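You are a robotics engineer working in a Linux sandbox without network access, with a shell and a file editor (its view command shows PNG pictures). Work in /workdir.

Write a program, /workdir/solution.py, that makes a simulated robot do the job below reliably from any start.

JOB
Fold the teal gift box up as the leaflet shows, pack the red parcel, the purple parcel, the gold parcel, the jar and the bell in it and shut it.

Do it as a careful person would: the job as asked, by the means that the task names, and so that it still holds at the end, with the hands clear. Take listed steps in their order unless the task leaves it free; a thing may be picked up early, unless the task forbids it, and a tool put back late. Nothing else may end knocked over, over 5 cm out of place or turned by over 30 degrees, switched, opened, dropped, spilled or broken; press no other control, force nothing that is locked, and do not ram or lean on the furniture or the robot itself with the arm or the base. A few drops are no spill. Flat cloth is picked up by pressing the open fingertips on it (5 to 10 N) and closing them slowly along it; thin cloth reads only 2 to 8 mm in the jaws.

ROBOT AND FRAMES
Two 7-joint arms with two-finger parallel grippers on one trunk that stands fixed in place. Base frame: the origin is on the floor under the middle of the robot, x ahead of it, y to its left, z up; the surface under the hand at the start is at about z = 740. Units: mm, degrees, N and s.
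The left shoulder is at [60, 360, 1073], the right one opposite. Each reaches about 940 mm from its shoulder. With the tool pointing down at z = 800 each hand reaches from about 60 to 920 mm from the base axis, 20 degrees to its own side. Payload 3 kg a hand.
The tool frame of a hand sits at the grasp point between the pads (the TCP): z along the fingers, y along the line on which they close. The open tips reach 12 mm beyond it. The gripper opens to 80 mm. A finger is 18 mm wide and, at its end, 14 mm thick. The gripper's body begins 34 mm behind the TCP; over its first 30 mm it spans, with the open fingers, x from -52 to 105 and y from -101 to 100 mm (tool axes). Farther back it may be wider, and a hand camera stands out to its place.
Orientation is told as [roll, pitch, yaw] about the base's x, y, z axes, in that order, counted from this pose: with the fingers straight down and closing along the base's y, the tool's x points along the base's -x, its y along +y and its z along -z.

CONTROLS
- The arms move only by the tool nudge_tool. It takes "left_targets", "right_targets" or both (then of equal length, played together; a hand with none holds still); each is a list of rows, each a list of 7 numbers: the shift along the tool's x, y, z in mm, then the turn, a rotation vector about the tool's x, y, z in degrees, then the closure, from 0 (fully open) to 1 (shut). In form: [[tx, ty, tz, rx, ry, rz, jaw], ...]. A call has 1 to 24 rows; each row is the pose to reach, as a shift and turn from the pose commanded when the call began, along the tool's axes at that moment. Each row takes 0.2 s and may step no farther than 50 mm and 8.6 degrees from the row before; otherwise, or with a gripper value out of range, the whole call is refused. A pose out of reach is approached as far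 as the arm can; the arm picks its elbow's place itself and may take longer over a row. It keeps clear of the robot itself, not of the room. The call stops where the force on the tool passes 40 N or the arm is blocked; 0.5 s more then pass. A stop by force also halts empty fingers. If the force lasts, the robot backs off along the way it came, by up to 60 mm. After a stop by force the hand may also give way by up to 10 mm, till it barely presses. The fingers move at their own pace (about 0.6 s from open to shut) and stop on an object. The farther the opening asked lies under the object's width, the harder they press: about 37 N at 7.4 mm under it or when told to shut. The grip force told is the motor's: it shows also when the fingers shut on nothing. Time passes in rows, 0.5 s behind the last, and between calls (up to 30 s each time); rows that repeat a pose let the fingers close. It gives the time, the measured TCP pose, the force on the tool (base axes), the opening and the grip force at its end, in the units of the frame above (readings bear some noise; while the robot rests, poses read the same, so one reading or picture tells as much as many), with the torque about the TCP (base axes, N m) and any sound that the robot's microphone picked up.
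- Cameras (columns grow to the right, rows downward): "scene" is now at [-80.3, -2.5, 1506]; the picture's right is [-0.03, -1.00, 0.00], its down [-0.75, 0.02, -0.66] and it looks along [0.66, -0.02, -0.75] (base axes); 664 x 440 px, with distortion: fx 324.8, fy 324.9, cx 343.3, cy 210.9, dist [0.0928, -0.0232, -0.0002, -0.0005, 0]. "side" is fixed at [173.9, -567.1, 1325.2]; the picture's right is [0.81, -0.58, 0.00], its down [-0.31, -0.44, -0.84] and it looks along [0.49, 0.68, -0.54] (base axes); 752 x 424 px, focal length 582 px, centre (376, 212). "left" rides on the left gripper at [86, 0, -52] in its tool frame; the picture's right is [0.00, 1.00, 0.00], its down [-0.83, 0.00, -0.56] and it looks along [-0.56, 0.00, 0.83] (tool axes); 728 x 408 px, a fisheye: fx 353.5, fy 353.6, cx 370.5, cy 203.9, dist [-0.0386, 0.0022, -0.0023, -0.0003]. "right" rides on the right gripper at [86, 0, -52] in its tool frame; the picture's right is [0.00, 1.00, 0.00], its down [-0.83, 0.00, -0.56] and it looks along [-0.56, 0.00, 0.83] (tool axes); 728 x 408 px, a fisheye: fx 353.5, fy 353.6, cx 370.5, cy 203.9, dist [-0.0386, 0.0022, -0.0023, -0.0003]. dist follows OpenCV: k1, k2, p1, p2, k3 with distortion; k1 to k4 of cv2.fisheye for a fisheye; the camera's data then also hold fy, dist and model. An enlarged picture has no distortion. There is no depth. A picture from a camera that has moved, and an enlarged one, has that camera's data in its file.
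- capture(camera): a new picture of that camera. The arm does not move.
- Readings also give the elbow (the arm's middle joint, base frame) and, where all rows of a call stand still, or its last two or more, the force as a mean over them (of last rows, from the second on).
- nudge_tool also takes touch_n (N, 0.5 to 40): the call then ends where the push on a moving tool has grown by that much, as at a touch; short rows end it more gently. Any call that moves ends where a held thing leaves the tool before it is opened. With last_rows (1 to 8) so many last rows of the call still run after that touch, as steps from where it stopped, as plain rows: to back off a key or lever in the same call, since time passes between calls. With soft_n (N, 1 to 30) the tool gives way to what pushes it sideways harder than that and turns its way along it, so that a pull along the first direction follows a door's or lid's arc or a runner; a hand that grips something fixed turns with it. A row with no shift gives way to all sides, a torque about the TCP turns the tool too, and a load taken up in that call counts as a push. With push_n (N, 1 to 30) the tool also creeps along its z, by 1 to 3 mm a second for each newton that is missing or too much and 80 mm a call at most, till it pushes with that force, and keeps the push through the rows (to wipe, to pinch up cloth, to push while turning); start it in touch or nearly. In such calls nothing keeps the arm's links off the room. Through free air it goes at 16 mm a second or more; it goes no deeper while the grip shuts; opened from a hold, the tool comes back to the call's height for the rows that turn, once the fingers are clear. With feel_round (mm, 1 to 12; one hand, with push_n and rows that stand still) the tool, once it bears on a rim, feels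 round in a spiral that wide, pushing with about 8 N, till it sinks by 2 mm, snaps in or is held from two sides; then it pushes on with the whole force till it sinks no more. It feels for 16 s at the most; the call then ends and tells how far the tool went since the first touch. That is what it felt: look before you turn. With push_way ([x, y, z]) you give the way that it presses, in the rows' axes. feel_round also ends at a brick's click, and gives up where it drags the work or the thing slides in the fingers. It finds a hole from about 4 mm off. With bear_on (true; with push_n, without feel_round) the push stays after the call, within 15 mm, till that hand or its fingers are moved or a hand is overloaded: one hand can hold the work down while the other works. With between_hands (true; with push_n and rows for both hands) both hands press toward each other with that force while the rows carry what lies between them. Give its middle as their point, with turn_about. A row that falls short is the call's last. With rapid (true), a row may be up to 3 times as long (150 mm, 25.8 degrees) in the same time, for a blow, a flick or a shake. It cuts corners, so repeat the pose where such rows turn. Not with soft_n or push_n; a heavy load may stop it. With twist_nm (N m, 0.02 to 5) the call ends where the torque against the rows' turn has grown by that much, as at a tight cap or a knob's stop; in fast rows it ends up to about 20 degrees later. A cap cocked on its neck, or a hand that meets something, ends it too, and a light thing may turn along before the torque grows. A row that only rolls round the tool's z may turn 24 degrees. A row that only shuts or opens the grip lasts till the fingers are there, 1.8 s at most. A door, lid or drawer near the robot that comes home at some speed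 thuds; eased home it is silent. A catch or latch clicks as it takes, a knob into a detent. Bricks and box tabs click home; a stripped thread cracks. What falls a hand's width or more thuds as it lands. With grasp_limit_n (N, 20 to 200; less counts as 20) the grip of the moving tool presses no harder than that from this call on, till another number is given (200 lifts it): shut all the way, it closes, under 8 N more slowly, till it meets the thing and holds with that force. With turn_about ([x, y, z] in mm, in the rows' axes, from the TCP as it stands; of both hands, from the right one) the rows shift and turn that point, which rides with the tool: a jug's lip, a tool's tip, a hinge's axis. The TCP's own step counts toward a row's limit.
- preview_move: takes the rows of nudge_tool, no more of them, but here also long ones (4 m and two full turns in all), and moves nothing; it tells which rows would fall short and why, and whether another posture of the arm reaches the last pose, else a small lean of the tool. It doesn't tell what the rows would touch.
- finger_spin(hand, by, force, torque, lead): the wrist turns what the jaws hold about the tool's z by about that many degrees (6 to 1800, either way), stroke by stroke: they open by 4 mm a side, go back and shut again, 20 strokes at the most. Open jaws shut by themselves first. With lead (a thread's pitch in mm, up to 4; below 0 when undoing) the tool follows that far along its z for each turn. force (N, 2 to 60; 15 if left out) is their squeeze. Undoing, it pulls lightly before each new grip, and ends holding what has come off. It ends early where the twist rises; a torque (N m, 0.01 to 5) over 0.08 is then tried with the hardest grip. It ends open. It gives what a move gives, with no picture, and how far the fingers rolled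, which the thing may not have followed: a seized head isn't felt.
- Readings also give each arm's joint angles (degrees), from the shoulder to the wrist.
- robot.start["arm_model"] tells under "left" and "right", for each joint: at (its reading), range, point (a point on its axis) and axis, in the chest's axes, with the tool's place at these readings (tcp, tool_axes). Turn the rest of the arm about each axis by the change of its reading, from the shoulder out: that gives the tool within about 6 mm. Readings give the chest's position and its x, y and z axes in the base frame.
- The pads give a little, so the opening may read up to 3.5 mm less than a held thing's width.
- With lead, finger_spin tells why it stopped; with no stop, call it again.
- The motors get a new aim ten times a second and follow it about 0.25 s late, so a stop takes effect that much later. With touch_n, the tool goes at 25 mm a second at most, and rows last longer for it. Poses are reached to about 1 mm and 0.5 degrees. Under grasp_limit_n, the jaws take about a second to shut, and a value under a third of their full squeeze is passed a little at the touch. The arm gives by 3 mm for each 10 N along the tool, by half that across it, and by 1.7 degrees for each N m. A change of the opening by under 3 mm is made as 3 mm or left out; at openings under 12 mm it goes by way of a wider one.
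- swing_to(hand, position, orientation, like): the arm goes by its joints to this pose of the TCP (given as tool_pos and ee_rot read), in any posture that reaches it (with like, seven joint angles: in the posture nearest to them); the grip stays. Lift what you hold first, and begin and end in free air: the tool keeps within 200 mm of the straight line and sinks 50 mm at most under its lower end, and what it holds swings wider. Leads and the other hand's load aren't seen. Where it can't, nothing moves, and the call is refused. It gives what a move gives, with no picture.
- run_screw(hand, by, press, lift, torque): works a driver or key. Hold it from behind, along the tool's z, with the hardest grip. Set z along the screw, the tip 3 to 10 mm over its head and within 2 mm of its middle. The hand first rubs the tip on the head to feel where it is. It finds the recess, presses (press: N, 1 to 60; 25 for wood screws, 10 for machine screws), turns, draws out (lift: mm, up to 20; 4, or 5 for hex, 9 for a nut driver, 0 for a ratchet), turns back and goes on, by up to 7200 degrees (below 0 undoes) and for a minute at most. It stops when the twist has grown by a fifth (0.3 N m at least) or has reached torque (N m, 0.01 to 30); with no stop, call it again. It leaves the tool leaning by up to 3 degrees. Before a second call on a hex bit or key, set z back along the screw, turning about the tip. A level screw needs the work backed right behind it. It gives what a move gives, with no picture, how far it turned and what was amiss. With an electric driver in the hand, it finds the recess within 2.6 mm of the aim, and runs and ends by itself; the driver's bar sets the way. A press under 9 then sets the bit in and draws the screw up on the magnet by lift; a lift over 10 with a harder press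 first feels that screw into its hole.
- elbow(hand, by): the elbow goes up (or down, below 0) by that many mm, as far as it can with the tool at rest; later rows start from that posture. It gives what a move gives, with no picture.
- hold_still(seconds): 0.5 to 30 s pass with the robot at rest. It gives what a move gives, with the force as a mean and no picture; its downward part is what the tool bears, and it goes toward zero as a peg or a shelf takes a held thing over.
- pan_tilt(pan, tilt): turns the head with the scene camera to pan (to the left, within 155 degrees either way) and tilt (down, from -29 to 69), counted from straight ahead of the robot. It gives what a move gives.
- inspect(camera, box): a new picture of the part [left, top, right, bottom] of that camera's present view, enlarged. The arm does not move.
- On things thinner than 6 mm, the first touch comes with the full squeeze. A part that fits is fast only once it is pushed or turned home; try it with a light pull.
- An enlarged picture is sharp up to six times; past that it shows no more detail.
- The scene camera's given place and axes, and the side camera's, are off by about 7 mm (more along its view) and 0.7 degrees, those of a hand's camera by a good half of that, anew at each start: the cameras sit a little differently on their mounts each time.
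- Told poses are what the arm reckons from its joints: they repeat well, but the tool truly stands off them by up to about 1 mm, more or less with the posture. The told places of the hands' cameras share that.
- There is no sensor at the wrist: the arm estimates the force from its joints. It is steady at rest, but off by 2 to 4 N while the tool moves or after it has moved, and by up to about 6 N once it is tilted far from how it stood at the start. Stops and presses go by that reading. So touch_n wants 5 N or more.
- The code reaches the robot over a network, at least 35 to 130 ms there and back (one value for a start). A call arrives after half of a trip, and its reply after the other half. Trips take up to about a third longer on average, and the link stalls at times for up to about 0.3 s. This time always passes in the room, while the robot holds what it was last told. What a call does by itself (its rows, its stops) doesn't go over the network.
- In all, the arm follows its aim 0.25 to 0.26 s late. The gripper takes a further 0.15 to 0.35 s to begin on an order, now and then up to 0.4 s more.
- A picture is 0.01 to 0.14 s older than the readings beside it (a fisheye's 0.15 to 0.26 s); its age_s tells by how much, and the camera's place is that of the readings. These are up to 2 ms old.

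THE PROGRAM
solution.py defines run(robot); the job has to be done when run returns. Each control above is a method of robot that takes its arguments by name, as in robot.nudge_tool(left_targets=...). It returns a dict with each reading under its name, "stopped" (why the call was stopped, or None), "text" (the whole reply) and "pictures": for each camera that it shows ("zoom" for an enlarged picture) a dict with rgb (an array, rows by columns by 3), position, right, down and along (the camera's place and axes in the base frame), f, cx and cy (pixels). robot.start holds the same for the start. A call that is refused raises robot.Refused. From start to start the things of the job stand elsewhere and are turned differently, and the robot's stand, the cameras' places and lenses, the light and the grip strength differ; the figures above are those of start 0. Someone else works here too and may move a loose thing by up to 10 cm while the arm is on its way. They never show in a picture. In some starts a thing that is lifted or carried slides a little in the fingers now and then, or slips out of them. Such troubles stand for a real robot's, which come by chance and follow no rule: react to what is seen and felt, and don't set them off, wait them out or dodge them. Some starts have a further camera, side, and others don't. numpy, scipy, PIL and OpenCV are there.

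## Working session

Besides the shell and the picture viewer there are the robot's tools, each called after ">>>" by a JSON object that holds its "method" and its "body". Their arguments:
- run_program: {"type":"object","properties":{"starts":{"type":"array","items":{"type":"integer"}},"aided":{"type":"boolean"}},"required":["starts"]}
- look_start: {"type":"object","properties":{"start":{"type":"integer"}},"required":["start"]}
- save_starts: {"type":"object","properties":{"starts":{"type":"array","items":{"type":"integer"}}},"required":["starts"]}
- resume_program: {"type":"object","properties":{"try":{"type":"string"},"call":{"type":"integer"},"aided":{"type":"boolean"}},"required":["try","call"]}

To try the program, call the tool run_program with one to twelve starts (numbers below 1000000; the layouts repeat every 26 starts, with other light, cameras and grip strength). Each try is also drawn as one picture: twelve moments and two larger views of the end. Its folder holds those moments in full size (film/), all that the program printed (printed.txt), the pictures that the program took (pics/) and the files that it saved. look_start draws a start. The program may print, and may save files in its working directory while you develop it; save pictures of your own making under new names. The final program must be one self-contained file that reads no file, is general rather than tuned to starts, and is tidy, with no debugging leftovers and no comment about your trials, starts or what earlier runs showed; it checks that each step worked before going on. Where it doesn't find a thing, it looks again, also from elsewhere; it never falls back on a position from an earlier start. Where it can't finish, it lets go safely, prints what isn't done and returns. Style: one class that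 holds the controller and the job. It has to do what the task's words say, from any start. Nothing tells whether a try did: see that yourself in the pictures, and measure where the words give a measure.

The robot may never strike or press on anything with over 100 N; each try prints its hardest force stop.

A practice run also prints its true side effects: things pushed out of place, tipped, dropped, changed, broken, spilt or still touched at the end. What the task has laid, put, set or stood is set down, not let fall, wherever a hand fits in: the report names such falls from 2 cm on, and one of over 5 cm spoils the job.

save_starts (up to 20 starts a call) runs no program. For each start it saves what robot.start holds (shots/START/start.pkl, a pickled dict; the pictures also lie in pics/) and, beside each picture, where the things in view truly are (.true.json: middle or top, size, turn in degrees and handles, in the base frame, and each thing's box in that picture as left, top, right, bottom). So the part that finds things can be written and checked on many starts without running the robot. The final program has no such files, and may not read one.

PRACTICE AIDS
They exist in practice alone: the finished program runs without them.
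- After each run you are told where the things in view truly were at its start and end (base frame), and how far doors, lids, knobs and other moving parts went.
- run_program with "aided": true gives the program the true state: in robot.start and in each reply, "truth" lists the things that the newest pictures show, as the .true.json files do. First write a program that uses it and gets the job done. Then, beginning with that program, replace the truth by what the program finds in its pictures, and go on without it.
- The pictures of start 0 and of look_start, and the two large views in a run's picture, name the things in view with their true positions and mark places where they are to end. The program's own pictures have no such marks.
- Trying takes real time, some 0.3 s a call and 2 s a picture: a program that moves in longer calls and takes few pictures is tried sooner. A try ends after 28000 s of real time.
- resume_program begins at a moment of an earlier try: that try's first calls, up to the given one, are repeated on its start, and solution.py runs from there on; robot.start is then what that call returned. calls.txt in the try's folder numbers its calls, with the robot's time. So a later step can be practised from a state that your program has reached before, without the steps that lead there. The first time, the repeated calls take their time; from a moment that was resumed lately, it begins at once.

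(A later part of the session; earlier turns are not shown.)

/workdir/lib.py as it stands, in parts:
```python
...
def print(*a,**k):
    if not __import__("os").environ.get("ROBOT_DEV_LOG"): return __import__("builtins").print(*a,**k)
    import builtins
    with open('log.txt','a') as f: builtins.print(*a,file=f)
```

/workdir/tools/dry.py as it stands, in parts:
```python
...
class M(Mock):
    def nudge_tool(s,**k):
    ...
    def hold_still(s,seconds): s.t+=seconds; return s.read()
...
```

```bash
cd /workdir; cat src/j_pack.py; head -3 runs/115_start3001/calls.txt | cut -c1-300; ls runs/115_start3001
```

```text
    # ------------------------------------------------------------------ packing

    def region(self, centre=(0, 0), radius=np.inf):
        """The part of the table where a present may be, within a radius of a point."""
        return ((GRID[..., 0] > self.edge) & (GRID[..., 1] > self.table_end + 10)
                & (self.clearance(GRID, [*BOX, *PRESENTS]) > 10)
                & (np.linalg.norm(GRID[..., :2] - centre, axis=-1) < radius))

    def search_presents(self):
        """Note where the presents that are still to be packed show in a new overview."""
        self.overview = self.take('scene')
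        for name in PRESENTS:
            if name not in self.packed:
                self.see_present(name, self.overview, self.region())

    def see_present(self, name, view, region):
        """Look for a present in a part of the table; tells how far it is from its noted place."""
        place = self.search_present(name, view, region)
        if place is None:
            return np.inf
        noted = self.things.get(name, [place])[0]
        self.note_present(name, place)
        swing = abs((place[2] - noted[2] + 90) % 180 - 90) * ('parcel' in name)
        return np.hypot(np.linalg.norm(place[:2] - noted[:2]), swing)

    def note_box(self):
        """Note the open box and what it holds among the things that stand on the table."""
        def spot(u, v, yaw=0):
            return vec(*self.at(vec(u, v, 0), DOWN, 0)[0][:2], self.place[2] + yaw)

        for name, (middle, half) in BOX.items():
            self.things[name] = spot(*middle), vec(*half), 0
        for name, middle in self.packed.items():
            self.note_present(name, spot(*middle, 90))

    def seek(self, name):
        """Make sure that a present has a noted place; if need be, scan the table with a hand."""
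        for y in (-100, 100, 300):
            if name not in self.things:
                hand = 1 if y < 200 else -1
                self.go(hand, *[(self.reachable(hand, vec(self.edge + 200, y, TABLE + 300)),
                                 tool(0, 15), 80)] * 2)
                self.see_present(name, self.take(HAND[hand]), self.region())
                self.park(hand)
        check(name in self.things, f'the {name} is not found')

    def hover_present(self, hand, name):
        """Bring a hand over a present and measure it from there."""
        self.rise(hand, 150)
        for height in (150, 150, 260, 150):
            noted = self.things[name][0][:2]
            over = self.reachable(hand, vec(*noted, TABLE + height))
            self.go(hand, *[(over, tool(self.grasp_yaws(hand, name)[0]), 80)] * 2)
            off = self.see_present(name, self.take(HAND[hand]), self.region(noted, height + 20))
            if off < 30 and height < 200:
                return
        del self.things[name]
        check(False, f'the {name} is not where it was seen')

    def grasp_yaws(self, hand, name):
        """The yaws at which a hand can take a present, the handiest first."""
        place = self.things[name][0]
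        way = place[:2] - SHOULDER[hand]
        handy = np.degrees(np.arctan2(way[1], way[0])) + 10 * hand
        if 'parcel' in name:
            return [handy + (place[2] - handy + 90) % 180 - 90]
        return [handy + hand * offset for offset in (30, 50, 10, 70, -10, 90, -30, -50, -70)]

    @staticmethod
    def hand_points(position, axes, opening):
        fingers = [(x, side * (opening / 2 + out), z) for x in (-9, 0, 9) for side in (-1, 1)
                   for out, z in ((0, TIP), (7, TIP), (14.5, TIP), (16, -6), (26, -23))]
        return np.r_[fingers, HAND_BODY] @ axes.T + position

    def plan_grasp(self, hand, name):
        """The grasp that keeps best clear of other things, and its shift from the present's middle.

        At the end of its reach the hand leans outward and takes a parcel by its nearer end.
        A grasp that has been tried in vain gives way to others.
        """
        place = self.things[name][0]
        width, height, _ = PRESENTS[name][2]

        def grasp(yaw, shift, slack):
            point = vec(*place[:2], TABLE + height) + shift * vec(cos(yaw), sin(yaw), 0)
            way = np.r_[point[:2] - SHOULDER[hand], 0]
            lean = max(np.linalg.norm(way) - VERTICAL_REACH, 0) / 2.9
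            axes = turn(unit(np.cross(way, Z)), min(lean, 26)) @ tool(yaw)
            waypoint = point - TIP * axes[:, 2], axes, width + slack
            room = self.clearance(self.hand_points(*waypoint), [name]).min()
            tries = sum(np.linalg.norm(waypoint[0] - position) + 30 * abs(axes - other).max() < 8
                        for position, other, _ in self.grasps)
            cost = abs(shift) / 6 + lean / 2 + 3 * max(lean - 24, 0) + 4 * tries
            return min(room, 8) + slack / 5 - cost, waypoint, shift

        shifts = (0, -15, 15, -32) if 'parcel' in name else (0,)
        return max((grasp(yaw, shift, slack) for yaw in self.grasp_yaws(hand, name)
                    for shift in shifts for slack in (22, 16, 10)), key=lambda plan: plan[0])[1:]

    def check_hold(self, hand, name):
        check(abs(self.opening(hand) - PRESENTS[name][2][0] + 1) < 4 and self.squeeze(hand) > 2.5,
              f'the {name} is not in the grip')
        self.narrowest[name] = min(self.narrowest[name], self.opening(hand))

    def pick(self, hand, name, grasp):
        """Close gently on a present and lift it over the height of the box's walls.

        The parcels are frail: the jaws close under the lowest force limit, and only as far as
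        suits the gripper's strength.
        """
        width, height, gentle = PRESENTS[name][2]
        noted = self.things[name][0]
        self.go(hand, raised(grasp, 70), *[raised(grasp, 52 - height)] * 2)
        check(self.see_present(name, self.take(HAND[hand]), self.region(noted[:2], 60)) < 9,
              f'the {name} has been moved')
        self.note_present(name, noted)
        check(self.lower(hand, grasp) < 6, f'a finger has met something beside the {name}')
        held = *grasp[:2], min(gentle + (self.strength - 30) / 20, self.narrowest[name] - 1.8)
        self.go(hand, *[(*grasp[:2], width + 6)] * 2, grasp_limit_n=20)
        self.go(hand, held, held, held)
        self.check_hold(hand, name)
        self.go(hand, raised(held, 6), raised(held, 25), raised(held, CARRY), holding=True)
        self.check_hold(hand, name)

    def fetch(self, name):
        """Pick a present up with the hand that reaches it; tells that hand and its grip's shift."""
        self.seek(name)
        place = self.things[name][0]
        farthest = VERTICAL_REACH if place[1] > self.place[1] else 950
        hand = 1 if 310 < np.linalg.norm(place[:2] - SHOULDER[1]) < farthest else -1
        if hand < 0:
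            self.park(1)
        self.hover_present(hand, name)
        grasp, shift = self.plan_grasp(hand, name)
        self.grasps.append(grasp)
        self.pick(hand, name, grasp)
        return hand, shift

    def set_aside(self, name, hand, shift, zone, goal):
        """Set a held present on a free spot, out of the box's way and handy for the right hand."""
        position, axes, gentle = self.aim[hand]
        width, height, _ = PRESENTS[name][2]
        yaw = self.tilt_and_yaw(hand, axes)[2]
        offset = height * Z + shift * vec(cos(yaw), sin(yaw), 0) - TIP * axes[:, 2]
        spots = GRID[::3, ::3].reshape(-1, 3)
        right, own = (beyond(np.linalg.norm(spots[:, :2] - SHOULDER[side], axis=1), 370, 750)
                      for side in (1, hand))
        free = (own == 0) & (spots[:, 0] > self.edge + 65) & (spots[:, 1] > self.table_end + 60)
        check(free.any(), f'there is no room for the {name}')
        spots, right = spots[free], right[free]
        self.note_present(name, vec(0, 0, yaw))
        taken = np.vstack([*self.laid_at(zone, [goal]),
                           *self.laid_at(BLANK, np.linspace(self.place, goal, 4))])
        outline = np.r_[self.hand_points(offset, axes, width + 16),
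                        self.body(name, (0, 0, yaw)) - TABLE * Z]
        room = np.minimum(self.gap(name, taken + TABLE * Z - spots[:, None]).min(1),
                          self.clearance(outline + spots[:, None], [name]).min(1))
        cost = 2 * right + np.linalg.norm(spots - position, axis=1) / 5 - 10 * np.minimum(room, 28)
        for _ in range(4):
            spot = spots[cost.argmin()]
            held = spot + offset, axes, gentle
            self.rise(hand, held[0][2] - TABLE + CARRY)
            self.go(hand, raised(held, CARRY), raised(held, 40), step=25, holding=True)
            if self.lower(hand, held) < 12:
                break
            cost += 1000 * (np.linalg.norm(spots - spot, axis=1) < 70)
        self.note_present(name, vec(*spot[:2], yaw))
        loose = *self.aim[hand][:2], width + 16
        self.go(hand, loose, loose, loose, raised(loose, 90))

    def put(self, name, shift):
        """Set the held present down in the box; a parcel first pushes its neighbours along.

        Tells whether the box was in its place and the present found room.
        """
        _, _, (width, height, _), (down, push, u, v) = PRESENTS[name]
        gentle = self.aim[1][2]
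        axes = tool(90 if 'parcel' in name else 180)

        def pose(u, up, opening=gentle, v=v + shift):
            return self.at(vec(u, v, height + 3 + up), axes, opening)

        while self.stretch(1, down, v, self.place) > VERTICAL_REACH + 5 and down < 0:
            down = push = u = down + 4
        if name == 'purple parcel':
            down = max(down, self.packed['red parcel'][0] + 68)
        self.go(1, pose(230, CARRY - 3, v=-10), pose(max(down, 40), CARRY - 3, v=-10), holding=True)
        if self.look() > 25:
            return False
        self.go(1, pose(down, CARRY - 3, v=-10), pose(down, CARRY - 9), holding=True)
        if self.look() > 9:
            return False
        over = self.lower(1, pose(down, 3))
        if over > 13:
            self.go(1, pose(down, CARRY - 3), holding=True)
            return False
        height += over + 3 * (over > 1)
        self.go(1, pose(down, 3), pose(push, 3), step=6, holding=True)
        self.go(1, pose(u, 3), pose(u, 0), pose(u, -0.5), step=12, holding=True)
        self.check_hold(1, name)
        free = u - 1.5 * np.sign(u) * (abs(u) > 50)
        self.go(1, *[pose(free, up, width + 5) for up in (0, 0, 0, 20, 70)])
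        for other, (other_u, other_v) in self.packed.items():
            if 'parcel' in name and other_u < down:
                apart = abs(list(PRESENTS).index(name) - list(PRESENTS).index(other))
                self.packed[other] = min(other_u, push - width * apart), other_v
        self.packed[name] = u, v
        return True

    def pack(self, name):
        """Take one present from wherever it lies to its place in the box."""
        for _ in range(3):
            hand, shift = self.fetch(name)
            if hand > 0 and self.aim[1][1][2, 2] < -cos(2):
                break
            self.set_aside(name, hand, shift, PACKING['zone'], self.place)
            if hand < 0:
                self.park(-1)
        else:
            check(False, f'the {name} stays out of reach')
        position, axes, gentle = self.aim[1]
        u, v, _ = (position - vec(*self.place[:2], 0)) @ turn(Z, self.place[2])
        if u < 255 and v > 80:
            beside = self.at(vec(255, v, 0), DOWN, 0)[0]
            self.go(1, (vec(*beside[:2], position[2]), axes, gentle), holding=True)
        if not self.put(name, shift):
            self.note_box()
            self.set_aside(name, 1, shift, PACKING['zone'], self.place)
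            check(False, f'the {name} has found no room in the box')
        self.note_box()
        inside = self.see_present(name, self.take('right'),
                                  self.region(self.things[name][0][:2], 40))
        self.go(1, self.at(vec(230, -10, 130), tool(120), 60))
        if inside > 25:
            del self.packed[name]
            check(False, f'the {name} is not seen in its place')

    def pack_presents(self):
        self.settle(PACKING)
        self.note_box()
        for name in PRESENTS:
            if name not in self.packed:
                self.pack(name)
1 2.8 s nudge_tool
2 4.0 s swing_to
3 5.2 s swing_to
calls.txt
film
film.png
pics
printed.txt
solution.py
```

View /workdir/runs/115_start3001/film.png

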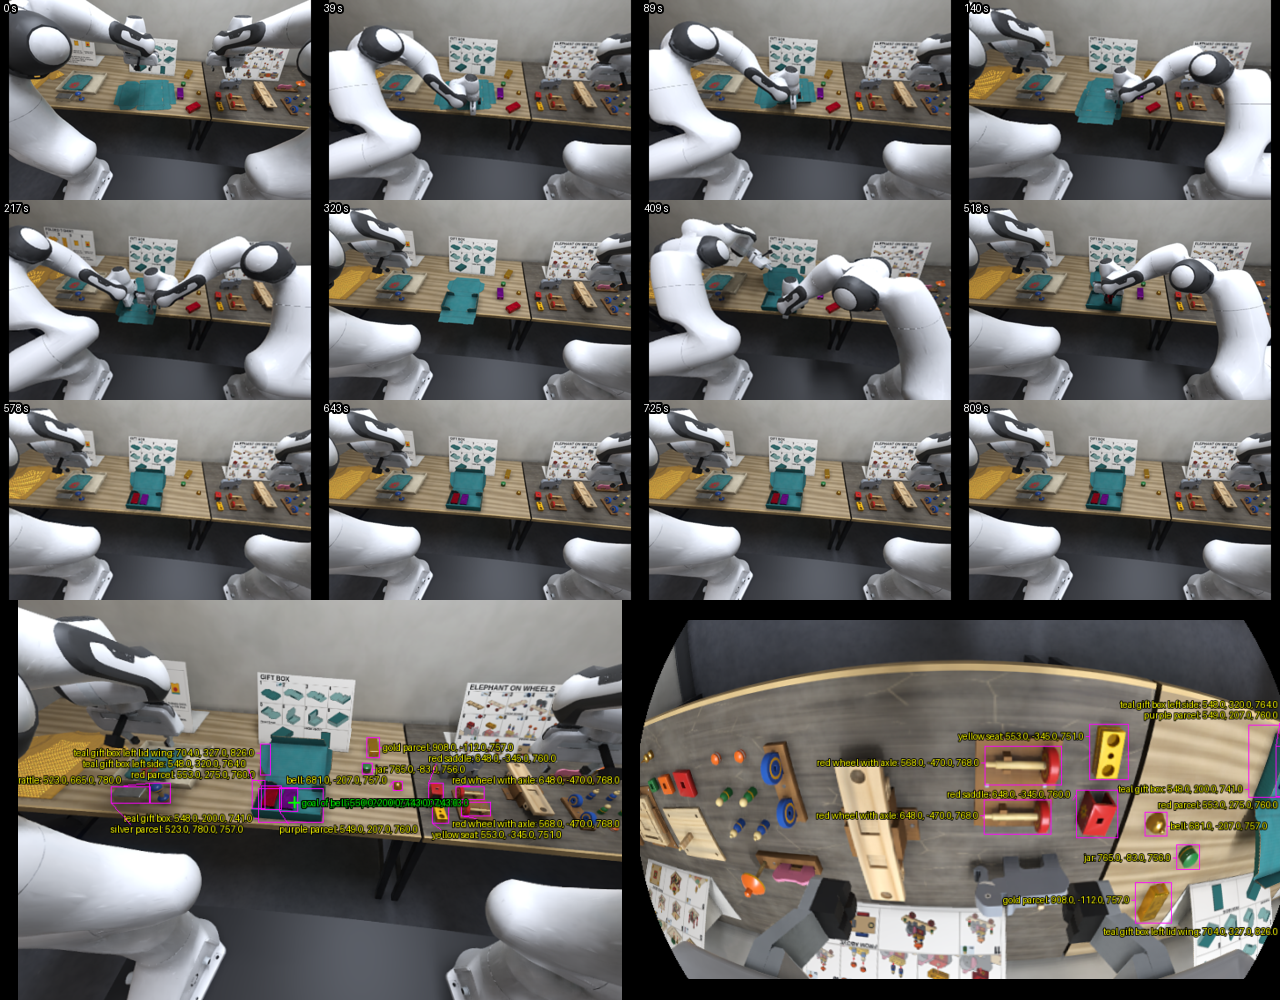

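```bash
cd /workdir; awk '$2>535 && $2<610' runs/115_start3001/calls.txt | tr '\n' ';' | sed 's/nudge_tool/n/g'; echo; ls runs/115_start3001/pics | grep png | tail -50 | tr '\n' ' '; cat src/f_find.py src/f_place.py
```

```text
349 535.1 s n;350 535.2 s capture;351 538.0 s n;352 539.6 s n;353 541.5 s n;354 542.8 s n;355 545.0 s n;356 545.0 s inspect;357 545.1 s capture;358 545.2 s capture;359 545.3 s capture;360 547.0 s n;361 547.0 s inspect;362 547.1 s capture;363 547.2 s capture;364 547.3 s capture;365 551.4 s n;366 553.2 s n;367 554.3 s n;368 557.0 s n;369 557.0 s capture;370 559.1 s n;371 560.1 s n;372 562.6 s n;373 562.6 s capture;374 564.3 s n;375 564.3 s capture;376 567.2 s n;377 568.7 s n;378 570.3 s n;379 571.7 s n;380 574.2 s n;381 578.0 s n;382 579.3 s swing_to;383 579.4 s inspect;384 579.5 s capture;385 579.6 s capture;386 580.9 s n;387 585.0 s n;388 585.1 s capture;389 586.7 s n;390 586.8 s capture;391 589.6 s n;392 591.4 s n;393 592.9 s n;394 594.6 s n;395 597.2 s n;396 601.1 s n;397 601.2 s inspect;398 601.3 s capture;399 601.4 s capture;400 602.7 s n;401 606.1 s n;402 606.1 s capture;403 607.7 s n;404 607.8 s capture;
436_zoom.png 437_left.png 438_scene.png 441_right.png 443_right.png 449_zoom.png 450_left.png 451_scene.png 454_right.png 456_right.png 462_zoom.png 463_left.png 464_scene.png 467_right.png 469_right.png 475_zoom.png 476_left.png 477_scene.png 480_right.png 482_right.png 489_zoom.png 490_left.png 491_scene.png 494_right.png 496_right.png 502_zoom.png 503_left.png 504_scene.png 507_right.png 509_right.png 515_zoom.png 516_left.png 517_scene.png 520_right.png 522_right.png 529_zoom.png 530_left.png 531_scene.png 534_right.png 536_right.png 542_zoom.png 543_left.png 544_scene.png 547_right.png 549_right.png 555_zoom.png 556_left.png 557_scene.png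 560_right.png 562_right.png 
    # ------------------------------------------------------------------ finding the box

    def views(self):
        """The box enlarged by the head camera, and seen by the hands that are near it."""
        views = [self.take('scene', np.vstack(self.panels(self.place)))]
        return views + [self.take(HAND[hand]) for hand in HAND if np.linalg.norm(
            self.aim[hand][0] - vec(*self.place[:2], TABLE)) < 480]

    def find_blank(self):
        """Search the whole table for the flat blank."""
        self.overview = self.balance('scene')
        teal = self.sample(self.overview, self.overview['teal'], GRID)[..., 1] > 0.33
        teal = cv2.morphologyEx(np.uint8(teal), cv2.MORPH_OPEN, np.ones((5, 5), np.uint8))
        check(teal.sum() * CELL ** 2 > 8000, 'the box is not in sight')
        self.place = np.median(GRID[teal > 0], 0) * (1, 1, 0)
        self.place = self.search_box(self.overview, *(self.around(90, range(yaw, yaw + 90, 15))
                                                      for yaw in (-135, -45, 45, 135)))

    def around(self, distance, turns):
        shifts = range(-distance, distance + 1, 30)
        return [self.place + (x, y, yaw) for x in shifts for y in shifts for yaw in turns]

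    def match_box(self, views, creases):
        """Fit the place, then each crease within its range; tells the share of edges found."""
        self.fit(views, [], (16, 12, 8, 5), ignored=creases)
        for name, (low, high) in creases.items():
            def support(angle):
                frames = self.frames(self.place, {**self.angle, name: angle})
                gaps = np.concatenate([self.offsets(view, *self.edges(view, frames)[1:], 3)
                                       for view in views])
                return np.nansum(1 - (gaps / 3) ** 2) - abs(angle - self.angle[name]) / 20

            self.angle[name] = max(np.linspace(low, high, int((high - low) / 4) + 1), key=support)
        found, expected = self.fit(views, list(creases), (5, 4, 3, 3))
        return found / max(expected, 100)

    def distance(self, place):
        """How far the box is from a place, a degree counting as 3 mm."""
        return np.linalg.norm((self.place - place) * (1, 1, 3))

    def look(self, creases=None):
        """Measure the box's place and some creases anew; tells how far the box has moved."""
        before, angle = self.place, dict(self.angle)
        fits = [(self.match_box(self.views(), creases or {}), self.place, self.angle)]
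        if fits[0][0] < 0.45:
            self.place, self.angle, self.overview = before, angle, self.take('scene')
            self.place = self.search_box(self.overview, self.around(120, range(-36, 37, 12)))
            if self.distance(fits[0][1]) > 12:
                fits.append((self.match_box(self.views(), creases or {}), self.place, self.angle))
        share, self.place, self.angle = max(fits, key=lambda fit: fit[0])
        check(share > 0.15, 'the box is not seen well')
        return self.distance(before)

    def confirm(self):
        """Look once more, just before a touch, that the box is still where it was measured."""
        before = self.place
        check(self.look() < 9, 'the box has been moved')
        self.place = before

    def shift_box(self, along):
        self.place = self.place + along * vec(cos(self.place[2]), sin(self.place[2]), 0)

    def station(self, ways, swivel=0):
        """Bring hands to rest at waypoints; set their elbows before they get near the shoulder."""
        roomy = {hand: (self.reachable(hand, position, 400 * (swivel > 0), np.inf), *rest)
                 for hand, (position, *rest) in ways.items()}
        self.move({hand: [waypoint] * 2 for hand, waypoint in roomy.items()})
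        for hand in ways:
            self.set_elbow(hand, swivel)
        if any(np.linalg.norm(roomy[hand][0] - ways[hand][0]) > 1 for hand in ways):
            self.move({hand: [waypoint] * 2 for hand, waypoint in ways.items()})

    def hover(self, ways, creases=None, swivel=0):
        """Bring hands to waypoints over the box, and measure it from there."""
        self.station(ways, swivel)
        check(self.look(creases) < 35, 'the box has been moved')

    @staticmethod
    def reachable(hand, point, near=350, far=750):
        """The nearest point at which that hand can point down with ease."""
        way = point[:2] - SHOULDER[hand]
        return vec(*SHOULDER[hand] + unit(way) * np.clip(np.linalg.norm(way), near, far), point[2])

    def calibrate(self):
        """Find the flat blank, and from its edges how the three cameras sit on their mounts."""
        self.park(*HAND)
        self.find_blank()
        middle = np.vstack(self.panels(self.place)).mean(0) + 260 * Z
        views = self.views()[:1]
        self.go(-1, *[(self.reachable(-1, middle), tool(20, 20), 80)] * 2)
        views.append(self.balance('left'))
        self.move({hand: [(self.reachable(hand, middle + shift), tool(yaw, lean), 80)] * 2
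                   for hand, shift, yaw, lean in ((-1, vec(45, 130, 0), -110, 0),
                                                  (1, vec(-30, -270, 0), 80, -8))})
        views += [self.take('left'), self.balance('right')]
        for error in self.mount.values():
            error[:] = 0
        self.fit(views, [], (24, 18, 12, 8, 6, 4, 3, 3), mounts=True)
        for view in views:
            gaps = self.offsets(view, *self.edges(view, self.frames(self.place, self.angle))[1:], 3)
            check((abs(gaps) < 1.5).mean() > 0.38, 'the views of the box disagree')
        check(all(abs(error / (22, 22, 40, 2.5, 2.5, 2.5)).max() < 1
                  for error in self.mount.values()), 'the box has moved meanwhile')

    # ------------------------------------------------------------------ placing the box

    @staticmethod
    def laid_at(zone, places):
        """Points of the box frame as they lie in the room, at each place."""
        return np.array([zone @ turn(Z, yaw).T + vec(x, y, TABLE) for x, y, yaw in places])

    def crowding(self, zone, places, margin=14):
        """How far each other thing comes within a margin of a zone of the box, at each place."""
        points = self.laid_at(zone, places)
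        return {name: np.maximum(margin - self.gap(name, points).min(1), 0)
                for name in self.things if name not in [*BOX, *self.packed]}

    @staticmethod
    def stretch(hand, u, v, places):
        """How far a point of the box is from a shoulder, at each place."""
        x, y, yaw = np.transpose(places)
        return np.hypot(x + u * cos(yaw) - v * sin(yaw) - SHOULDER[hand][0],
                        y + u * sin(yaw) + v * cos(yaw) - SHOULDER[hand][1])

    def handiest(self, grips, *places, v=0):
        """Of some pairs of hand and u, the first that is in easy reach at all these places."""
        return min(grips, key=lambda grip: beyond(self.stretch(*grip, v, places), 335, 765).max())

    def best_place(self, zone, depth, ideal, reach, yaws=(-90,)):
        """The place that suits a stage best; the box's own one, if that is nearly as good."""
        xs = self.edge + np.arange(depth[0], depth[1] + 1, 5)
        places = np.array([self.place] + [(x, y, yaw) for x in xs for y in range(0, 440, 8)
                                          for yaw in yaws])
        cost = (8 * (beyond(places[:, 0] - self.edge, *depth) + beyond(places[:, 2], -94, -86))
                + 0.3 * np.linalg.norm(places[:, :2] - ideal, axis=1))
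        for point, span in reach.items():
            cost += 8 * beyond(self.stretch(*point, places), *span)
        for name, crowding in self.crowding(zone, places).items():
            cost += 10 * np.minimum(crowding, IN_THE_WAY if name in PRESENTS else np.inf)
        best = places[cost.argmin()]
        return self.place if cost[0] < cost.min() + 45 or self.distance(best) < 14 else best

    def path_to(self, goal, hand, side):
        """Places from the box's own to a goal, bowed so as to keep clear of other things."""
        count = int(max(abs(goal[2] - self.place[2]) / 6, self.distance(goal) / 25)) + 2
        share = np.linspace(0, 1, count + 1)[1:, None]
        zone = self.rim[1][self.rim[3]]

        def cost(path):
            own, other = (self.stretch(arm, side * SIDE_U, 0, path) for arm in (hand, -hand))
            cramp = np.maximum(330 - own, 0) + 8 * np.maximum(250 - other, 0)
            brush = sum(self.crowding(zone, path, 20).values())
            overhang = np.maximum(self.edge + 50 - path[:, 0], 0)
            detour = abs(np.diff([self.place, *path], axis=0))
            return (5 * brush + cramp + overhang).sum() + 0.1 * detour.sum()

        line = self.place + (goal - self.place) * share
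        return min((line + sin(180 * share ** late) * (dx, dy, 0) for late in (1, 2)
                    for dx in range(-120, 61, 30) for dy in range(-60, 91, 30)), key=cost)

    def drag(self, hand, side, goal):
        """Hold the blank by a raised side and take it to a place; leave an upright side upright."""
        def pose(out, height, opening, inward=0):
            bend = turn(V, -side * inward)
            return self.at(side * SIDE_U * U + bend @ vec(side * out, 0, height),
                           bend @ tool(90 * hand), opening)

        angle = self.hover_side(hand, side)
        check(angle > 36, f'the {SIDE[side]} lies too flat')
        middle = SIDE_HEIGHT * cos(angle) / 2 - 4
        self.go(hand, pose(middle, 55, 64))
        self.confirm()
        self.go(hand, pose(middle, 36, 64), pose(middle, 14, 64))
        self.go(hand, *[pose(middle * share, height, 0) for share, height in (
            (0.8, 14), (0.6, 14), (0.4, 17), (0.2, 21), (0, 25), (0, 28))])
        check(1.2 < self.opening(hand) < 7, 'the side is not in the grip')
        waypoints = []
        for self.place in self.path_to(goal, hand, side):
            waypoints.append(pose(0, 31, 0))
        self.go(hand, *waypoints, pose(0, 27, 0), pose(0, 25, 0), step=25, holding=True)
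        inward = 14 * (angle > 75)
        if inward:
            self.go(hand, pose(0, 24, 0, inward), swing=4, holding=True)
        self.go(hand, *[pose(0, 25, 40, inward)] * 2, pose(0, 100, 40))
        self.shift_box(-5 * side * (not inward))

    def at_front(self, hand, height, opening):
        return self.at(vec(60 * hand, FRONT_V + 3.4, height), tool(90 + 90 * hand, -8), opening)

    def take_tray(self, hand, height):
        """Grip the tray by its locked front wall, with the fingertips at a height."""
        opening = 21 if self.packed else 30
        self.hover({hand: self.at_front(hand, 110, opening)})
        self.go(hand, self.at_front(hand, 55, opening))
        self.confirm()
        self.go(hand, self.at_front(hand, height + 2, opening),
                *[self.at_front(hand, height, 0)] * 3)
        check(7 < self.opening(hand) < 12, 'the front wall is not in the grip')

    def slide(self, hand, goal):
        """Hold the tray by its front wall and take it to a place."""
        self.take_tray(hand, 26)
        self.place = goal
        self.go(hand, self.at_front(hand, 27, 0), self.at_front(hand, 26, 0),
                step=16, swing=3, holding=True)
        self.go(hand, *[self.at_front(hand, height, 21) for height in (25.5, 25.5, 25.5, 85)])

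    def settle(self, stage, creases=None):
        """See where everything stands now, and make the box lie well for a stage."""
        movable = list(PRESENTS)
        for _ in range(9):
            self.park(*HAND)
            sides = {side: name for side, name in SIDE.items() if self.angle[name] > 36}
            self.look(creases or {name: (36, 84) for name in sides.values()
                                  if self.angle[name] < 80})
            self.search_presents()
            goal = self.best_place(**stage)
            crowding = self.crowding(stage['zone'], [goal])
            name = next((name for name in movable if crowding.get(name, 0) > IN_THE_WAY), None)
            if not sides or (goal is self.place and not name):
                return
            if name:
                movable.remove(name)
                self.set_aside(name, *self.fetch(name), stage['zone'], goal)
            elif self.clicks:
                hand, _ = self.handiest([(1, 60), (-1, -60)], self.place, goal, v=FRONT_V)
                self.slide(hand, goal)
            else:
                grips = [(way * side, side * SIDE_U) for way in (1, -1) for side in sides]
                hand, u = self.handiest(grips, self.place, goal)
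                self.drag(hand, np.sign(u), goal)
        check(False, 'the box does not stay in its place')
```

```bash
cd /workdir; ls runs/115_start3001/pics | grep png | tail -84 | head -36 | tr '\n' ' '; cat > solution.py <<'E'
def run(robot):
    s=robot.start
    print([ (k,s[k]) for k in s if k.startswith('right_')], s['text'][-300:])
    print([t for t in s.get('truth',[]) if 'gold' in t['name']])
    r=robot.capture(camera='right')
    print([t for t in r.get('truth',[]) if 'gold' in t['name']])
    r=robot.hold_still(seconds=1); print(r['right_gripper_width'],r['right_grip_force'],r['right_wrist_force'])
    for z in (-3,-3,-10,-10,-15,-15):
        r=robot.nudge_tool(right_targets=[[0,0,z,0,0,0,1-46/80]]); print(r['right_tool_pos'],r['right_gripper_width'],r['right_grip_force'],r['right_wrist_force'],r['stopped'],[(t['centre'],t.get('yaw')) for t in r.get('truth',[]) if 'gold' in t['name']])
E
```

```text
348_left.png 349_right.png 356_zoom.png 357_left.png 358_scene.png 361_right.png 363_right.png 369_zoom.png 370_left.png 371_right.png 372_scene.png 374_zoom.png 375_left.png 376_right.png 377_scene.png 382_right.png 386_right.png 388_right.png 394_zoom.png 395_left.png 396_right.png 397_scene.png 399_zoom.png 400_left.png 401_right.png 402_scene.png 407_right.png 411_right.png 413_right.png 422_zoom.png 423_left.png 424_scene.png 427_right.png 429_right.png 436_zoom.png 437_left.png 
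```

>>> {"method": "resume_program", "body": {"try": "115_start3001", "call": 378, "aided": true}}

```text
start 3001: the program ran to its end; ended at 577 s after 8 calls; force stops 0; side effects: wish parcel gold broken; picture: runs/116_start3001/film.png
truly, at the start (base frame, mm): teal gift box middle [643.0, 152.0, 741.0], turned 8.0 degrees; red parcel middle [519.0, -153.0, 757.0], turned 127.0 degrees; teal gift box inside top [643.0, 153.0, 743.0], turned 8.0 degrees; purple parcel middle [649.0, -58.0, 757.0], turned -178.0 degrees; gold parcel middle [903.0, -130.0, 757.0], turned 158.0 degrees; jar middle [765.0, -83.0, 756.0], turned -78.0 degrees; bell middle [681.0, -207.0, 757.0], turned 112.0 degrees; red saddle middle [648.0, -345.0, 760.0], turned -5.0 degrees; teal gift box back wall middle [630.0, 247.0, 741.0], turned to -0.0 degrees (shut 90.0, open 0.0); yellow seat middle [553.0, -345.0, 751.0], turned 3.0 degrees; teal gift box left back ear middle [487.0, 227.0, 741.0], turned to 0.0 degrees (shut 90.0, open 0.0); teal gift box left side middle [500.0, 131.0, 741.0], turned to 0.0 degrees (shut 90.0, open 0.0); red wheel with axle middle [648.0, -470.0, 768.0], turned -69.0 degrees; teal gift box lid middle [617.0, 338.0, 741.0], turned to 0.0 degrees (shut 90.0, open 0.0); red wheel with axle middle [568.0, -470.0, 768.0], turned -69.0 degrees; teal gift box front wall middle [657.0, 56.0, 741.0], turned to -0.0 degrees (shut 90.0, open 0.0)
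truly, at the end (base frame, mm): teal gift box middle [548.0, 197.0, 741.0], turned -90.0 degrees; red parcel middle [554.0, 275.0, 760.0], turned 180.0 degrees; teal gift box inside top [550.0, 197.0, 743.0], turned -90.0 degrees; purple parcel middle [549.0, 206.0, 760.0], turned -180.0 degrees; gold parcel middle [899.0, -127.0, 757.0], turned 160.0 degrees; jar middle [765.0, -83.0, 756.0], turned -78.0 degrees; bell middle [681.0, -207.0, 757.0], turned 112.0 degrees; teal gift box right lid wing middle [704.0, 69.0, 826.0], turned to 51.7 degrees (shut 90.0, open 0.0); rattle middle [523.0, 665.0, 780.0], turned -90.0 degrees; red saddle middle [648.0, -345.0, 760.0], turned -5.0 degrees; teal gift box right back ear middle [619.0, 101.0, 763.0], turned to 89.4 degrees (shut 90.0, open 0.0); wooden elephant middle [764.0, -451.0, 791.0], turned -86.0 degrees; teal gift box lid flap middle [761.0, 197.0, 875.0], turned to 59.1 degrees (shut 90.0, open 0.0); teal gift box lid middle [711.0, 197.0, 813.0], turned to 0.1 degrees (shut 90.0, open 0.0); wish box leaflet middle [982.0, 205.0, 873.0], turned -92.0 degrees; teal gift box right side middle [548.0, 76.0, 764.0], turned to 91.6 degrees (shut 90.0, open 0.0)
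truly, parts that move: teal gift box back wall turns from 90 (shut) to 0 (open) degrees: -0 at the start, -1.5 to 47.9 on the way, 39 at the end; teal gift box left back ear turns from 90 (shut) to 0 (open) degrees: 0 at the start, -73.7 to 172 on the way, 88.9 at the end; teal gift box left side turns from 90 (shut) to 0 (open) degrees: 0 at the start, 0 to 159.2 on the way, 91.6 at the end; teal gift box lid turns from 90 (shut) to 0 (open) degrees: 0 at the start, -0.1 to 12.4 on the way, 0.1 at the end; teal gift box front wall turns from 90 (shut) to 0 (open) degrees: -0 at the start, -0.2 to 91 on the way, 89.4 at the end; teal gift box lid flap turns from 90 (shut) to 0 (open) degrees: 0 at the start, -2.4 to 105.7 on the way, 59.1 at the end; teal gift box left lid wing turns from 90 (shut) to 0 (open) degrees: 0 at the start, 0 to 93.8 on the way, 52.5 at the end; teal gift box right back ear turns from 90 (shut) to 0 (open) degrees: 0 at the start, -71.8 to 160.3 on the way, 89.4 at the end
[('right_tool_pos', [867.5, -117.7, 771.9]), ('right_ee_rot', [13.5, -16.5, -23.6]), ('right_wrist_force', [0.9, 0.1, 2.2]), ('right_mean force', [0.6, -0.13, 1.27]), ('right_moment', [-0.2, 0.11, -0.06]), ('right_gripper_width', 48.6), ('right_grip_force', 15.9), ('right_joint angles', [6.8, 74.2, 17.8, 52.2, -25.4, 35.2, 48.7]), ('right_elbow', [380.1, -296.0, 1083.0])] 
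right_joint angles: [6.8, 74.2, 17.8, 52.2, -25.4, 35.2, 48.7]
right_elbow: [380.1, -296.0, 1083.0]
right joints allow a turn about the tool's z of: [80.0, -270.0]
chest position: [-0.0, -0.0, 1073.0]
chest axes: [[1.0, 0.0, 0.0001], [0.0, 1.0, 0.0], [-0.0001, 0.0, 1.0]]
head pan, tilt: [5.2, 47.6]
[{'name': 'gold parcel', 'centre': [903.0, -130.0, 757.0], 'size': [101.0, 50.0, 34.0], 'yaw': 158.0, 'tilt': 1, 'foot_top_z': [740.0, 775.0]}]
[{'name': 'gold parcel', 'centre': [903.0, -130.0, 757.0], 'size': [101.0, 50.0, 34.0], 'yaw': 158.0, 'tilt': 2, 'foot_top_z': [740.0, 775.0]}]
48.6 15.5 [1.0, 0.1, 2.4]
[866.4, -118.2, 773.3] 47.8 13.0 [1.3, -0.3, 1.4] None [([903.0, -130.0, 758.0], 159.0)]
[865.1, -118.4, 776.3] 47.0 8.9 [0.6, 0.2, -0.7] None [([902.0, -129.0, 760.0], 160.0)]
[861.8, -119.7, 785.8] 45.6 0.1 [0.7, -1.1, -1.7] stopped in row 1 (right hand): the held thing left the tool; the commanded pose is now the measured one [([899.0, -127.0, 757.0], 160.0)]
[857.7, -120.9, 794.7] 45.6 0.0 [-1.1, 1.6, -1.8] None [([899.0, -127.0, 757.0], 160.0)]
[852.8, -122.7, 807.6] 45.6 0.1 [0.1, -1.0, -2.0] None [([899.0, -127.0, 757.0], 160.0)]
[847.3, -124.4, 822.3] 45.6 0.1 [-1.6, -1.6, -1.9] None [([899.0, -127.0, 757.0], 160.0)]
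```

```bash
cd /workdir; for d in runs/10[0-6]_*; do echo "$d: $(head -c 700 $d/printed.txt | tr '\n' ';')"; done | cut -c1-700 | head -20; grep -h -E 'pick:' runs/10[68]*/full.txt runs/11[01]*/full.txt | grep -E ' w4[3-9]' | awk '{print $3,$10,$11}' | sort | uniq -c | sort -k1nr | head -30
```

```text
runs/100_start2000: start 542.1 [772.2, -172.2, 803.8] [-0.4, 0.2, 0.1] w 72.0 g 0.0 None {'centre': [770.0, -175.0, 757.0], 'size': [101.0, 50.0, 34.0], 'yaw': -176.0, 'tilt': 0, 'foot_top_z': [740.0, 774.0]};pic 542.1 [772.2, -172.2, 803.8] [-0.4, 0.2, 0.1] w 72.0 g 0.0 None {'centre': [770.0, -175.0, 757.0], 'size': [101.0, 50.0, 34.0], 'yaw': -176.0, 'tilt': 0, 'foot_top_z': [740.0, 774.0]};[0.0, 0.0, 3.8];0.0;low 545.2 [772.5, -171.8, 770.8] [-0.1, 0.9, -0.1] w 72.0 g 0.0 None {'centre': [770.0, -175.0, 757.0], 'size': [101.0, 50.0, 34.0], 'yaw': -176.0, 'tilt': 0, 'foot_top_z': [740.0, 774.0]};56 546.4 [772.5, -171.9, 770.8] [-0.1, 0.8, 0.0] w 56.0 g 0.2 None {'centre': [770.0, -175.0,
runs/102_start2000: on 48.5 548.0 w 48.3 g 8.5 None;on 48 551.1 w 48.3 g 7.9 None;on 47.5 554.0 w 48.3 g 8.2 None;on 47 556.7 w 48.1 g 11.0 None;on 46.5 559.6 w 47.9 g 12.3 None;on 46.25 562.2 w 47.7 g 11.9 None;on 46.25 565.0 w 42.8 g 26.8 stopped in row 3 (right hand): the held thing left the tool; the commanded pose is now the measured one;on 46.25 567.5 w 46.4 g 0.1 None;on 46.25 570.0 w 46.4 g 0.1 None;on 46 572.8 w 46.4 g 0.1 None;on 45.7 575.7 w 45.4 g 0.0 None;on 45.4 578.4 w 45.4 g 0.1 None;on 45 581.0 w 45.4 g 0.0 None;on 44.5 583.9 w 44.5 g 0.1 None;on 44 586.6 w 44.5 g 0.1 None;on 43.5 589.4 w 43.3 g 0.0 None;on 43 592.3 w 43.3 g 0.1 None;
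runs/103_start2000: 49.3 49.4/2/1.4 49.8/0/1.9 49.8/0/1.5 49.8/0/1.3;48.3 48.8/0/1.6 48.8/0/1.6 48.8/0/1.4 48.8/0/1.4 48.8/0/1.3 48.8/0/1.5 48.8/0/1.5 48.8/0/1.6 48.8/0/1.4 48.8/0/1.6 48.8/0/1.3 48.8/0/1.5 48.8/0/1.3 48.8/0/1.6 48.8/0/1.6 48.8/0/1.6 48.8/0/1.6 48.8/0/1.5 48.8/0/1.3 48.8/0/1.6;47.3 47.9/0/1.4 47.9/0/1.4 47.9/0/1.5 47.9/0/1.3 47.9/0/1.4 47.9/0/1.4 47.9/0/1.6 47.9/0/1.6 47.9/0/1.5 47.9/0/1.5 47.9/0/1.6 47.9/0/1.4 47.9/0/1.4 47.9/0/1.4 47.9/0/1.5 47.9/0/1.3 47.9/0/1.6 47.9/0/1.6 47.9/0/1.4 47.9/0/1.6;46.3 46.7/0/1.5 46.7/0/1.5 46.7/0/1.5 46.7/0/1.6 46.7/0/1.6 46.7/0/1.4 46.7/0/1.3 46.7/0/1.3 46.7/0/1.3 46.7/0/1.3 46.7/0/1.4 46.7/0/1.6 46.7/0/1.6 46.7/0/1.5 46.7/0/1.5 46.7/0/1.5 
runs/105_start2000: ['stopped', 'text', 'taken', 'pictures'] taken;1.2000000000000455;1.0;0.8999999999999773;0.8999999999999773;1.30:46.0/0>46.0 1.30:46.0/0>46.0 1.30:46.0/0>46.0 1.20:46.0/0>46.0 1.30:46.0/0>46.0 1.30:46.0/0>46.0 1.30:46.0/0>46.0 1.30:46.0/0>46.0 1.20:46.0/0>46.0 1.30:46.0/0>46.0 1.30:46.0/0>46.0 1.30:46.0/0>46.0 1.30:46.0/0>46.0 1.20:46.0/0>46.0 1.30:46.0/0>46.0 1.30:46.0/0>46.0 1.30:46.0/0>46.0 1.20:46.0/0>46.0 1.30:46.0/0>46.0 1.30:46.0/0>46.0 1.30:46.0/0>46.0 1.30:46.0/0>46.0 1.20:46.0/0>46.0 1.20:46.0/0>46.0 1.30:46.0/0>46.0 1.30:46.0/0>46.0 1.30:46.0/0>46.0 1.20:46.0/0>46.0 1.30:46.0/0>46.0 1.30:46.0/0>46.0 1.30:46.0/0>46.0 1.20:46.0/0>46.0 1.20:46.0/0>46.0 1.30:46.0/0
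runs/106_start14: 
runs/106_start15: 
runs/106_start2000: 
runs/106_start21: 
runs/106_start7: 
runs/106_start8: 
      3 pick:1439 w48.1 g11
      3 pick:1445 w48.5 g9
      2 pick:1405 w48.1 g12
      2 pick:1407 w48.1 g11
      2 pick:1444 w47.0 g0
      2 pick:1445 w48.1 g12
      2 pick:1445 w48.1 g9
      2 pick:1447 w48.1 g9
      2 pick:1447 w48.5 g8
      2 pick:1447 w48.5 g9
      1 pick:1404 w46.9 g0
      1 pick:1404 w47.0 g0
      1 pick:1404 w47.8 g0
      1 pick:1404 w48.3 g0
      1 pick:1405 w47.4 g8
      1 pick:1405 w47.8 g8
      1 pick:1405 w47.9 g11
      1 pick:1405 w48.0 g12
      1 pick:1405 w48.1 g10
      1 pick:1405 w48.1 g11
      1 pick:1405 w48.1 g13
      1 pick:1407 w46.2 g1
      1 pick:1407 w47.4 g8
      1 pick:1407 w47.8 g8
      1 pick:1407 w47.9 g12
      1 pick:1407 w48.1 g12
      1 pick:1407 w48.1 g13
      1 pick:1407 w49.2 g0
      1 pick:1436 w47.0 g0
      1 pick:1437 w48.1 g10
```

```bash
cd /workdir; python - <<'E'
from PIL import Image
fs=['runs/115_start3001/pics/386_right.png','runs/115_start3001/pics/388_right.png','runs/115_start3001/pics/411_right.png','runs/115_start3001/pics/413_right.png']
import glob
fs[2]=sorted(glob.glob('runs/116_start3001/pics/*right.png'))[-1]; print(fs[2])
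W=Image.new('RGB',(1456,816))
for i,f in enumerate(fs): W.paste(Image.open(f),((i%2)*728,(i//2)*408))
W.save('/tmp/v.png')
E
```

```text
runs/116_start3001/pics/424_right.png
```

View /tmp/v.png

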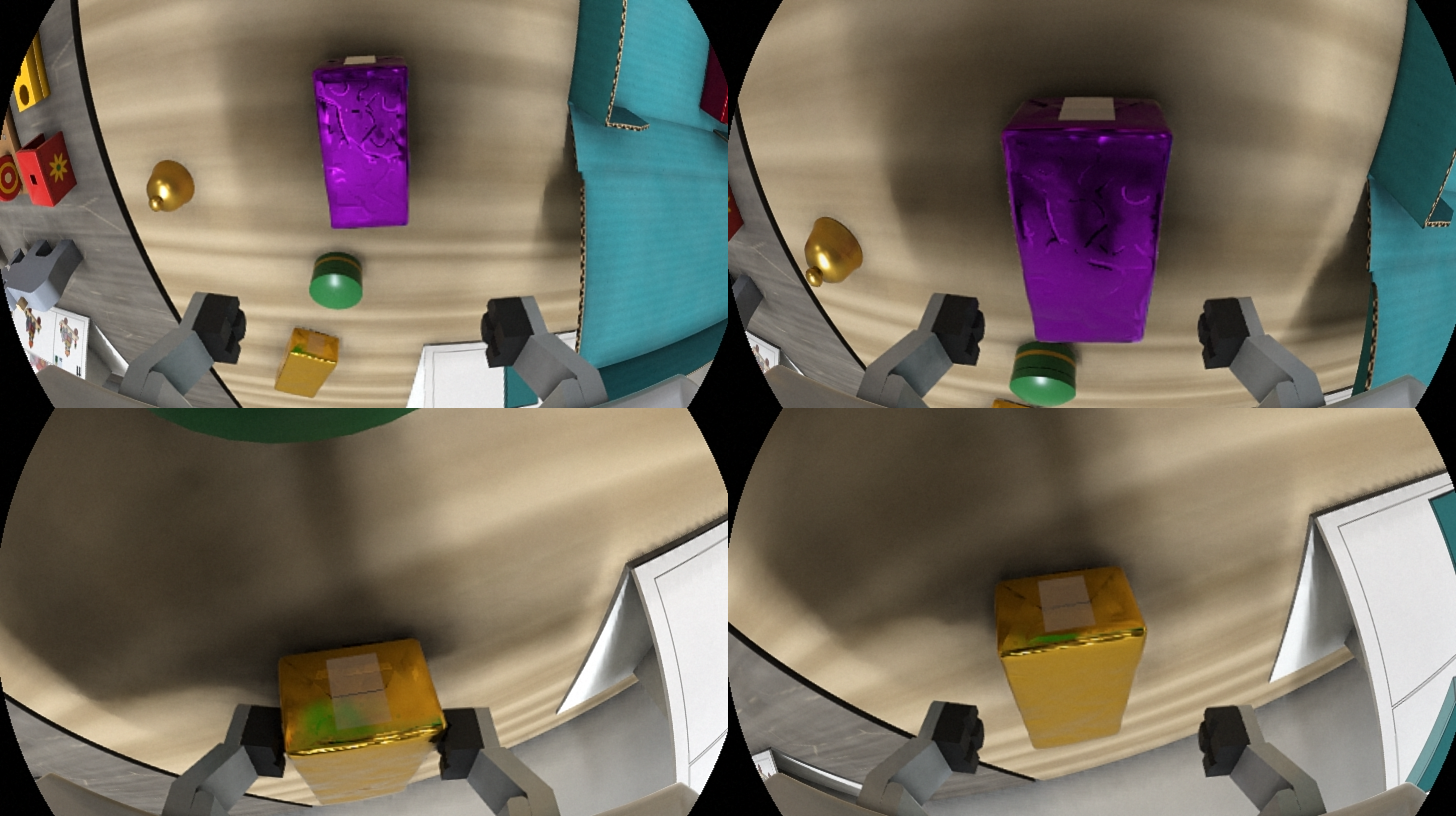

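```bash
cd /workdir; for s in 3011 3003; do echo == $s; awk '$2>130 && $2<420' runs/115_start$s/calls.txt | awk '{printf "%s:%.0f%s ",$1,$2,($4=="nudge_tool"?"":substr($4,1,1))}'; echo; done; grep -c . runs/115_start3011/calls.txt; grep -v -E '^[0-9]+ [0-9.]+ s [a-z_]+$' runs/115_start30*/calls.txt | head
```

```text
== 3011
80:132 81:133s 82:133i 83:133c 84:134c 85:135 86:135i 87:135c 88:135c 89:137 90:139 91:141 92:146 93:150 94:152h 95:155 96:157 97:157i 98:157c 99:158c 100:159 101:160i 102:160c 103:160c 104:162 105:163 106:165 107:167 108:169h 109:170 110:172 111:172i 112:172c 113:172c 114:177 115:178s 116:179i 117:179c 118:179c 119:183 120:185s 121:188s 122:188i 123:188c 124:188c 125:189 126:189i 127:189c 128:190c 129:191 130:192i 131:192c 132:192c 133:195 134:196 135:199 136:202 137:206 138:211s 139:215s 140:216i 141:216c 142:216c 143:220 144:222s 145:224s 146:224i 147:224c 148:225c 149:227 150:227i 151:227c 152:227c 153:229 154:229i 155:229c 156:229c 157:229c 158:233 159:234 160:243h 161:245 162:249 163:251 164:253h 165:255 166:260 167:262 168:264h 169:266 170:268 171:269h 172:271 173:272 174:273 175:273i 176:273c 177:274c 178:279 179:284s 180:285s 181:285i 182:285c 183:286c 184:291 185:294s 186:296s 187:296i 188:296c 189:296c 190:298 191:298i 192:298c 193:298c 194:300 195:300i 196:300c 197:300c 198:304 199:305 200:314h 201:316 202:320 203:322 204:324h 205:326 206:330 207:332 208:334h 209:336 210:339 211:340h 212:341 213:342 214:344 215:344i 216:344c 217:344c 218:350 219:351 220:355s 221:357s 222:357i 223:357c 224:358c 225:363 226:364s 227:366s 228:366i 229:367c 230:367c 231:368 232:368i 233:368c 234:368c 235:370 236:370i 237:370c 238:370c 239:371c 240:374 241:377 242:379 243:379i 244:379c 245:379c 246:380c 247:383 248:385 249:386 250:387 251:388 252:389 253:390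 254:391 255:391 256:393 257:394 258:396 259:397 260:399 261:400 262:402 263:403 264:404 265:406 266:408 267:412 268:413 269:416s 270:418s 271:418i 272:418c 273:418c 
== 3003
78:131 79:135 80:138 81:138i 82:138c 83:140 84:144 85:144c 86:145 87:146c 88:149 89:150 90:152 91:153 92:154 93:155 94:159 95:161 96:165 97:165i 98:165c 99:170 100:172 101:173s 102:173i 103:173c 104:175 105:175i 106:175c 107:176 108:178 109:180 110:182 111:187 112:188 113:193s 114:193i 115:193c 116:198 117:200s 118:200i 119:200c 120:201 121:201i 122:201c 123:203 124:204 125:206 126:212 127:216 128:218h 129:220 130:222 131:222i 132:222c 133:223 134:223i 135:223c 136:225 137:227 138:228 139:231 140:233h 141:235 142:236 143:236i 144:236c 145:241 146:246s 147:246i 148:246c 149:251 150:253s 151:253i 152:253c 153:254 154:254i 155:254c 156:255 157:257 158:259 159:261 160:266 161:270s 162:270i 163:271c 164:275 165:277s 166:280s 167:281 168:282i 169:282c 170:282c 171:283 172:283i 173:284c 174:284c 175:286 176:286i 177:286c 178:286c 179:290 180:291 181:300h 182:302 183:308 184:311 185:313h 186:315 187:320 188:321 189:324h 190:326 191:328 192:329h 193:330 194:332 195:333 196:336s 197:338s 198:339 199:339i 200:340c 201:340c 202:345 203:349s 204:354s 205:354i 206:354c 207:359 208:361s 209:361i 210:361c 211:362 212:363i 213:363c 214:364 215:366 216:369 217:371 218:372 219:377 220:379 221:380s 222:381i 223:381c 224:387 225:388 226:392s 227:394s 228:395 229:395i 230:395c 231:395c 232:397 233:397i 234:397c 235:397c 236:399 237:399i 238:400c 239:400c 240:404 241:406 242:408 243:411 244:417 245:418 
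550
```

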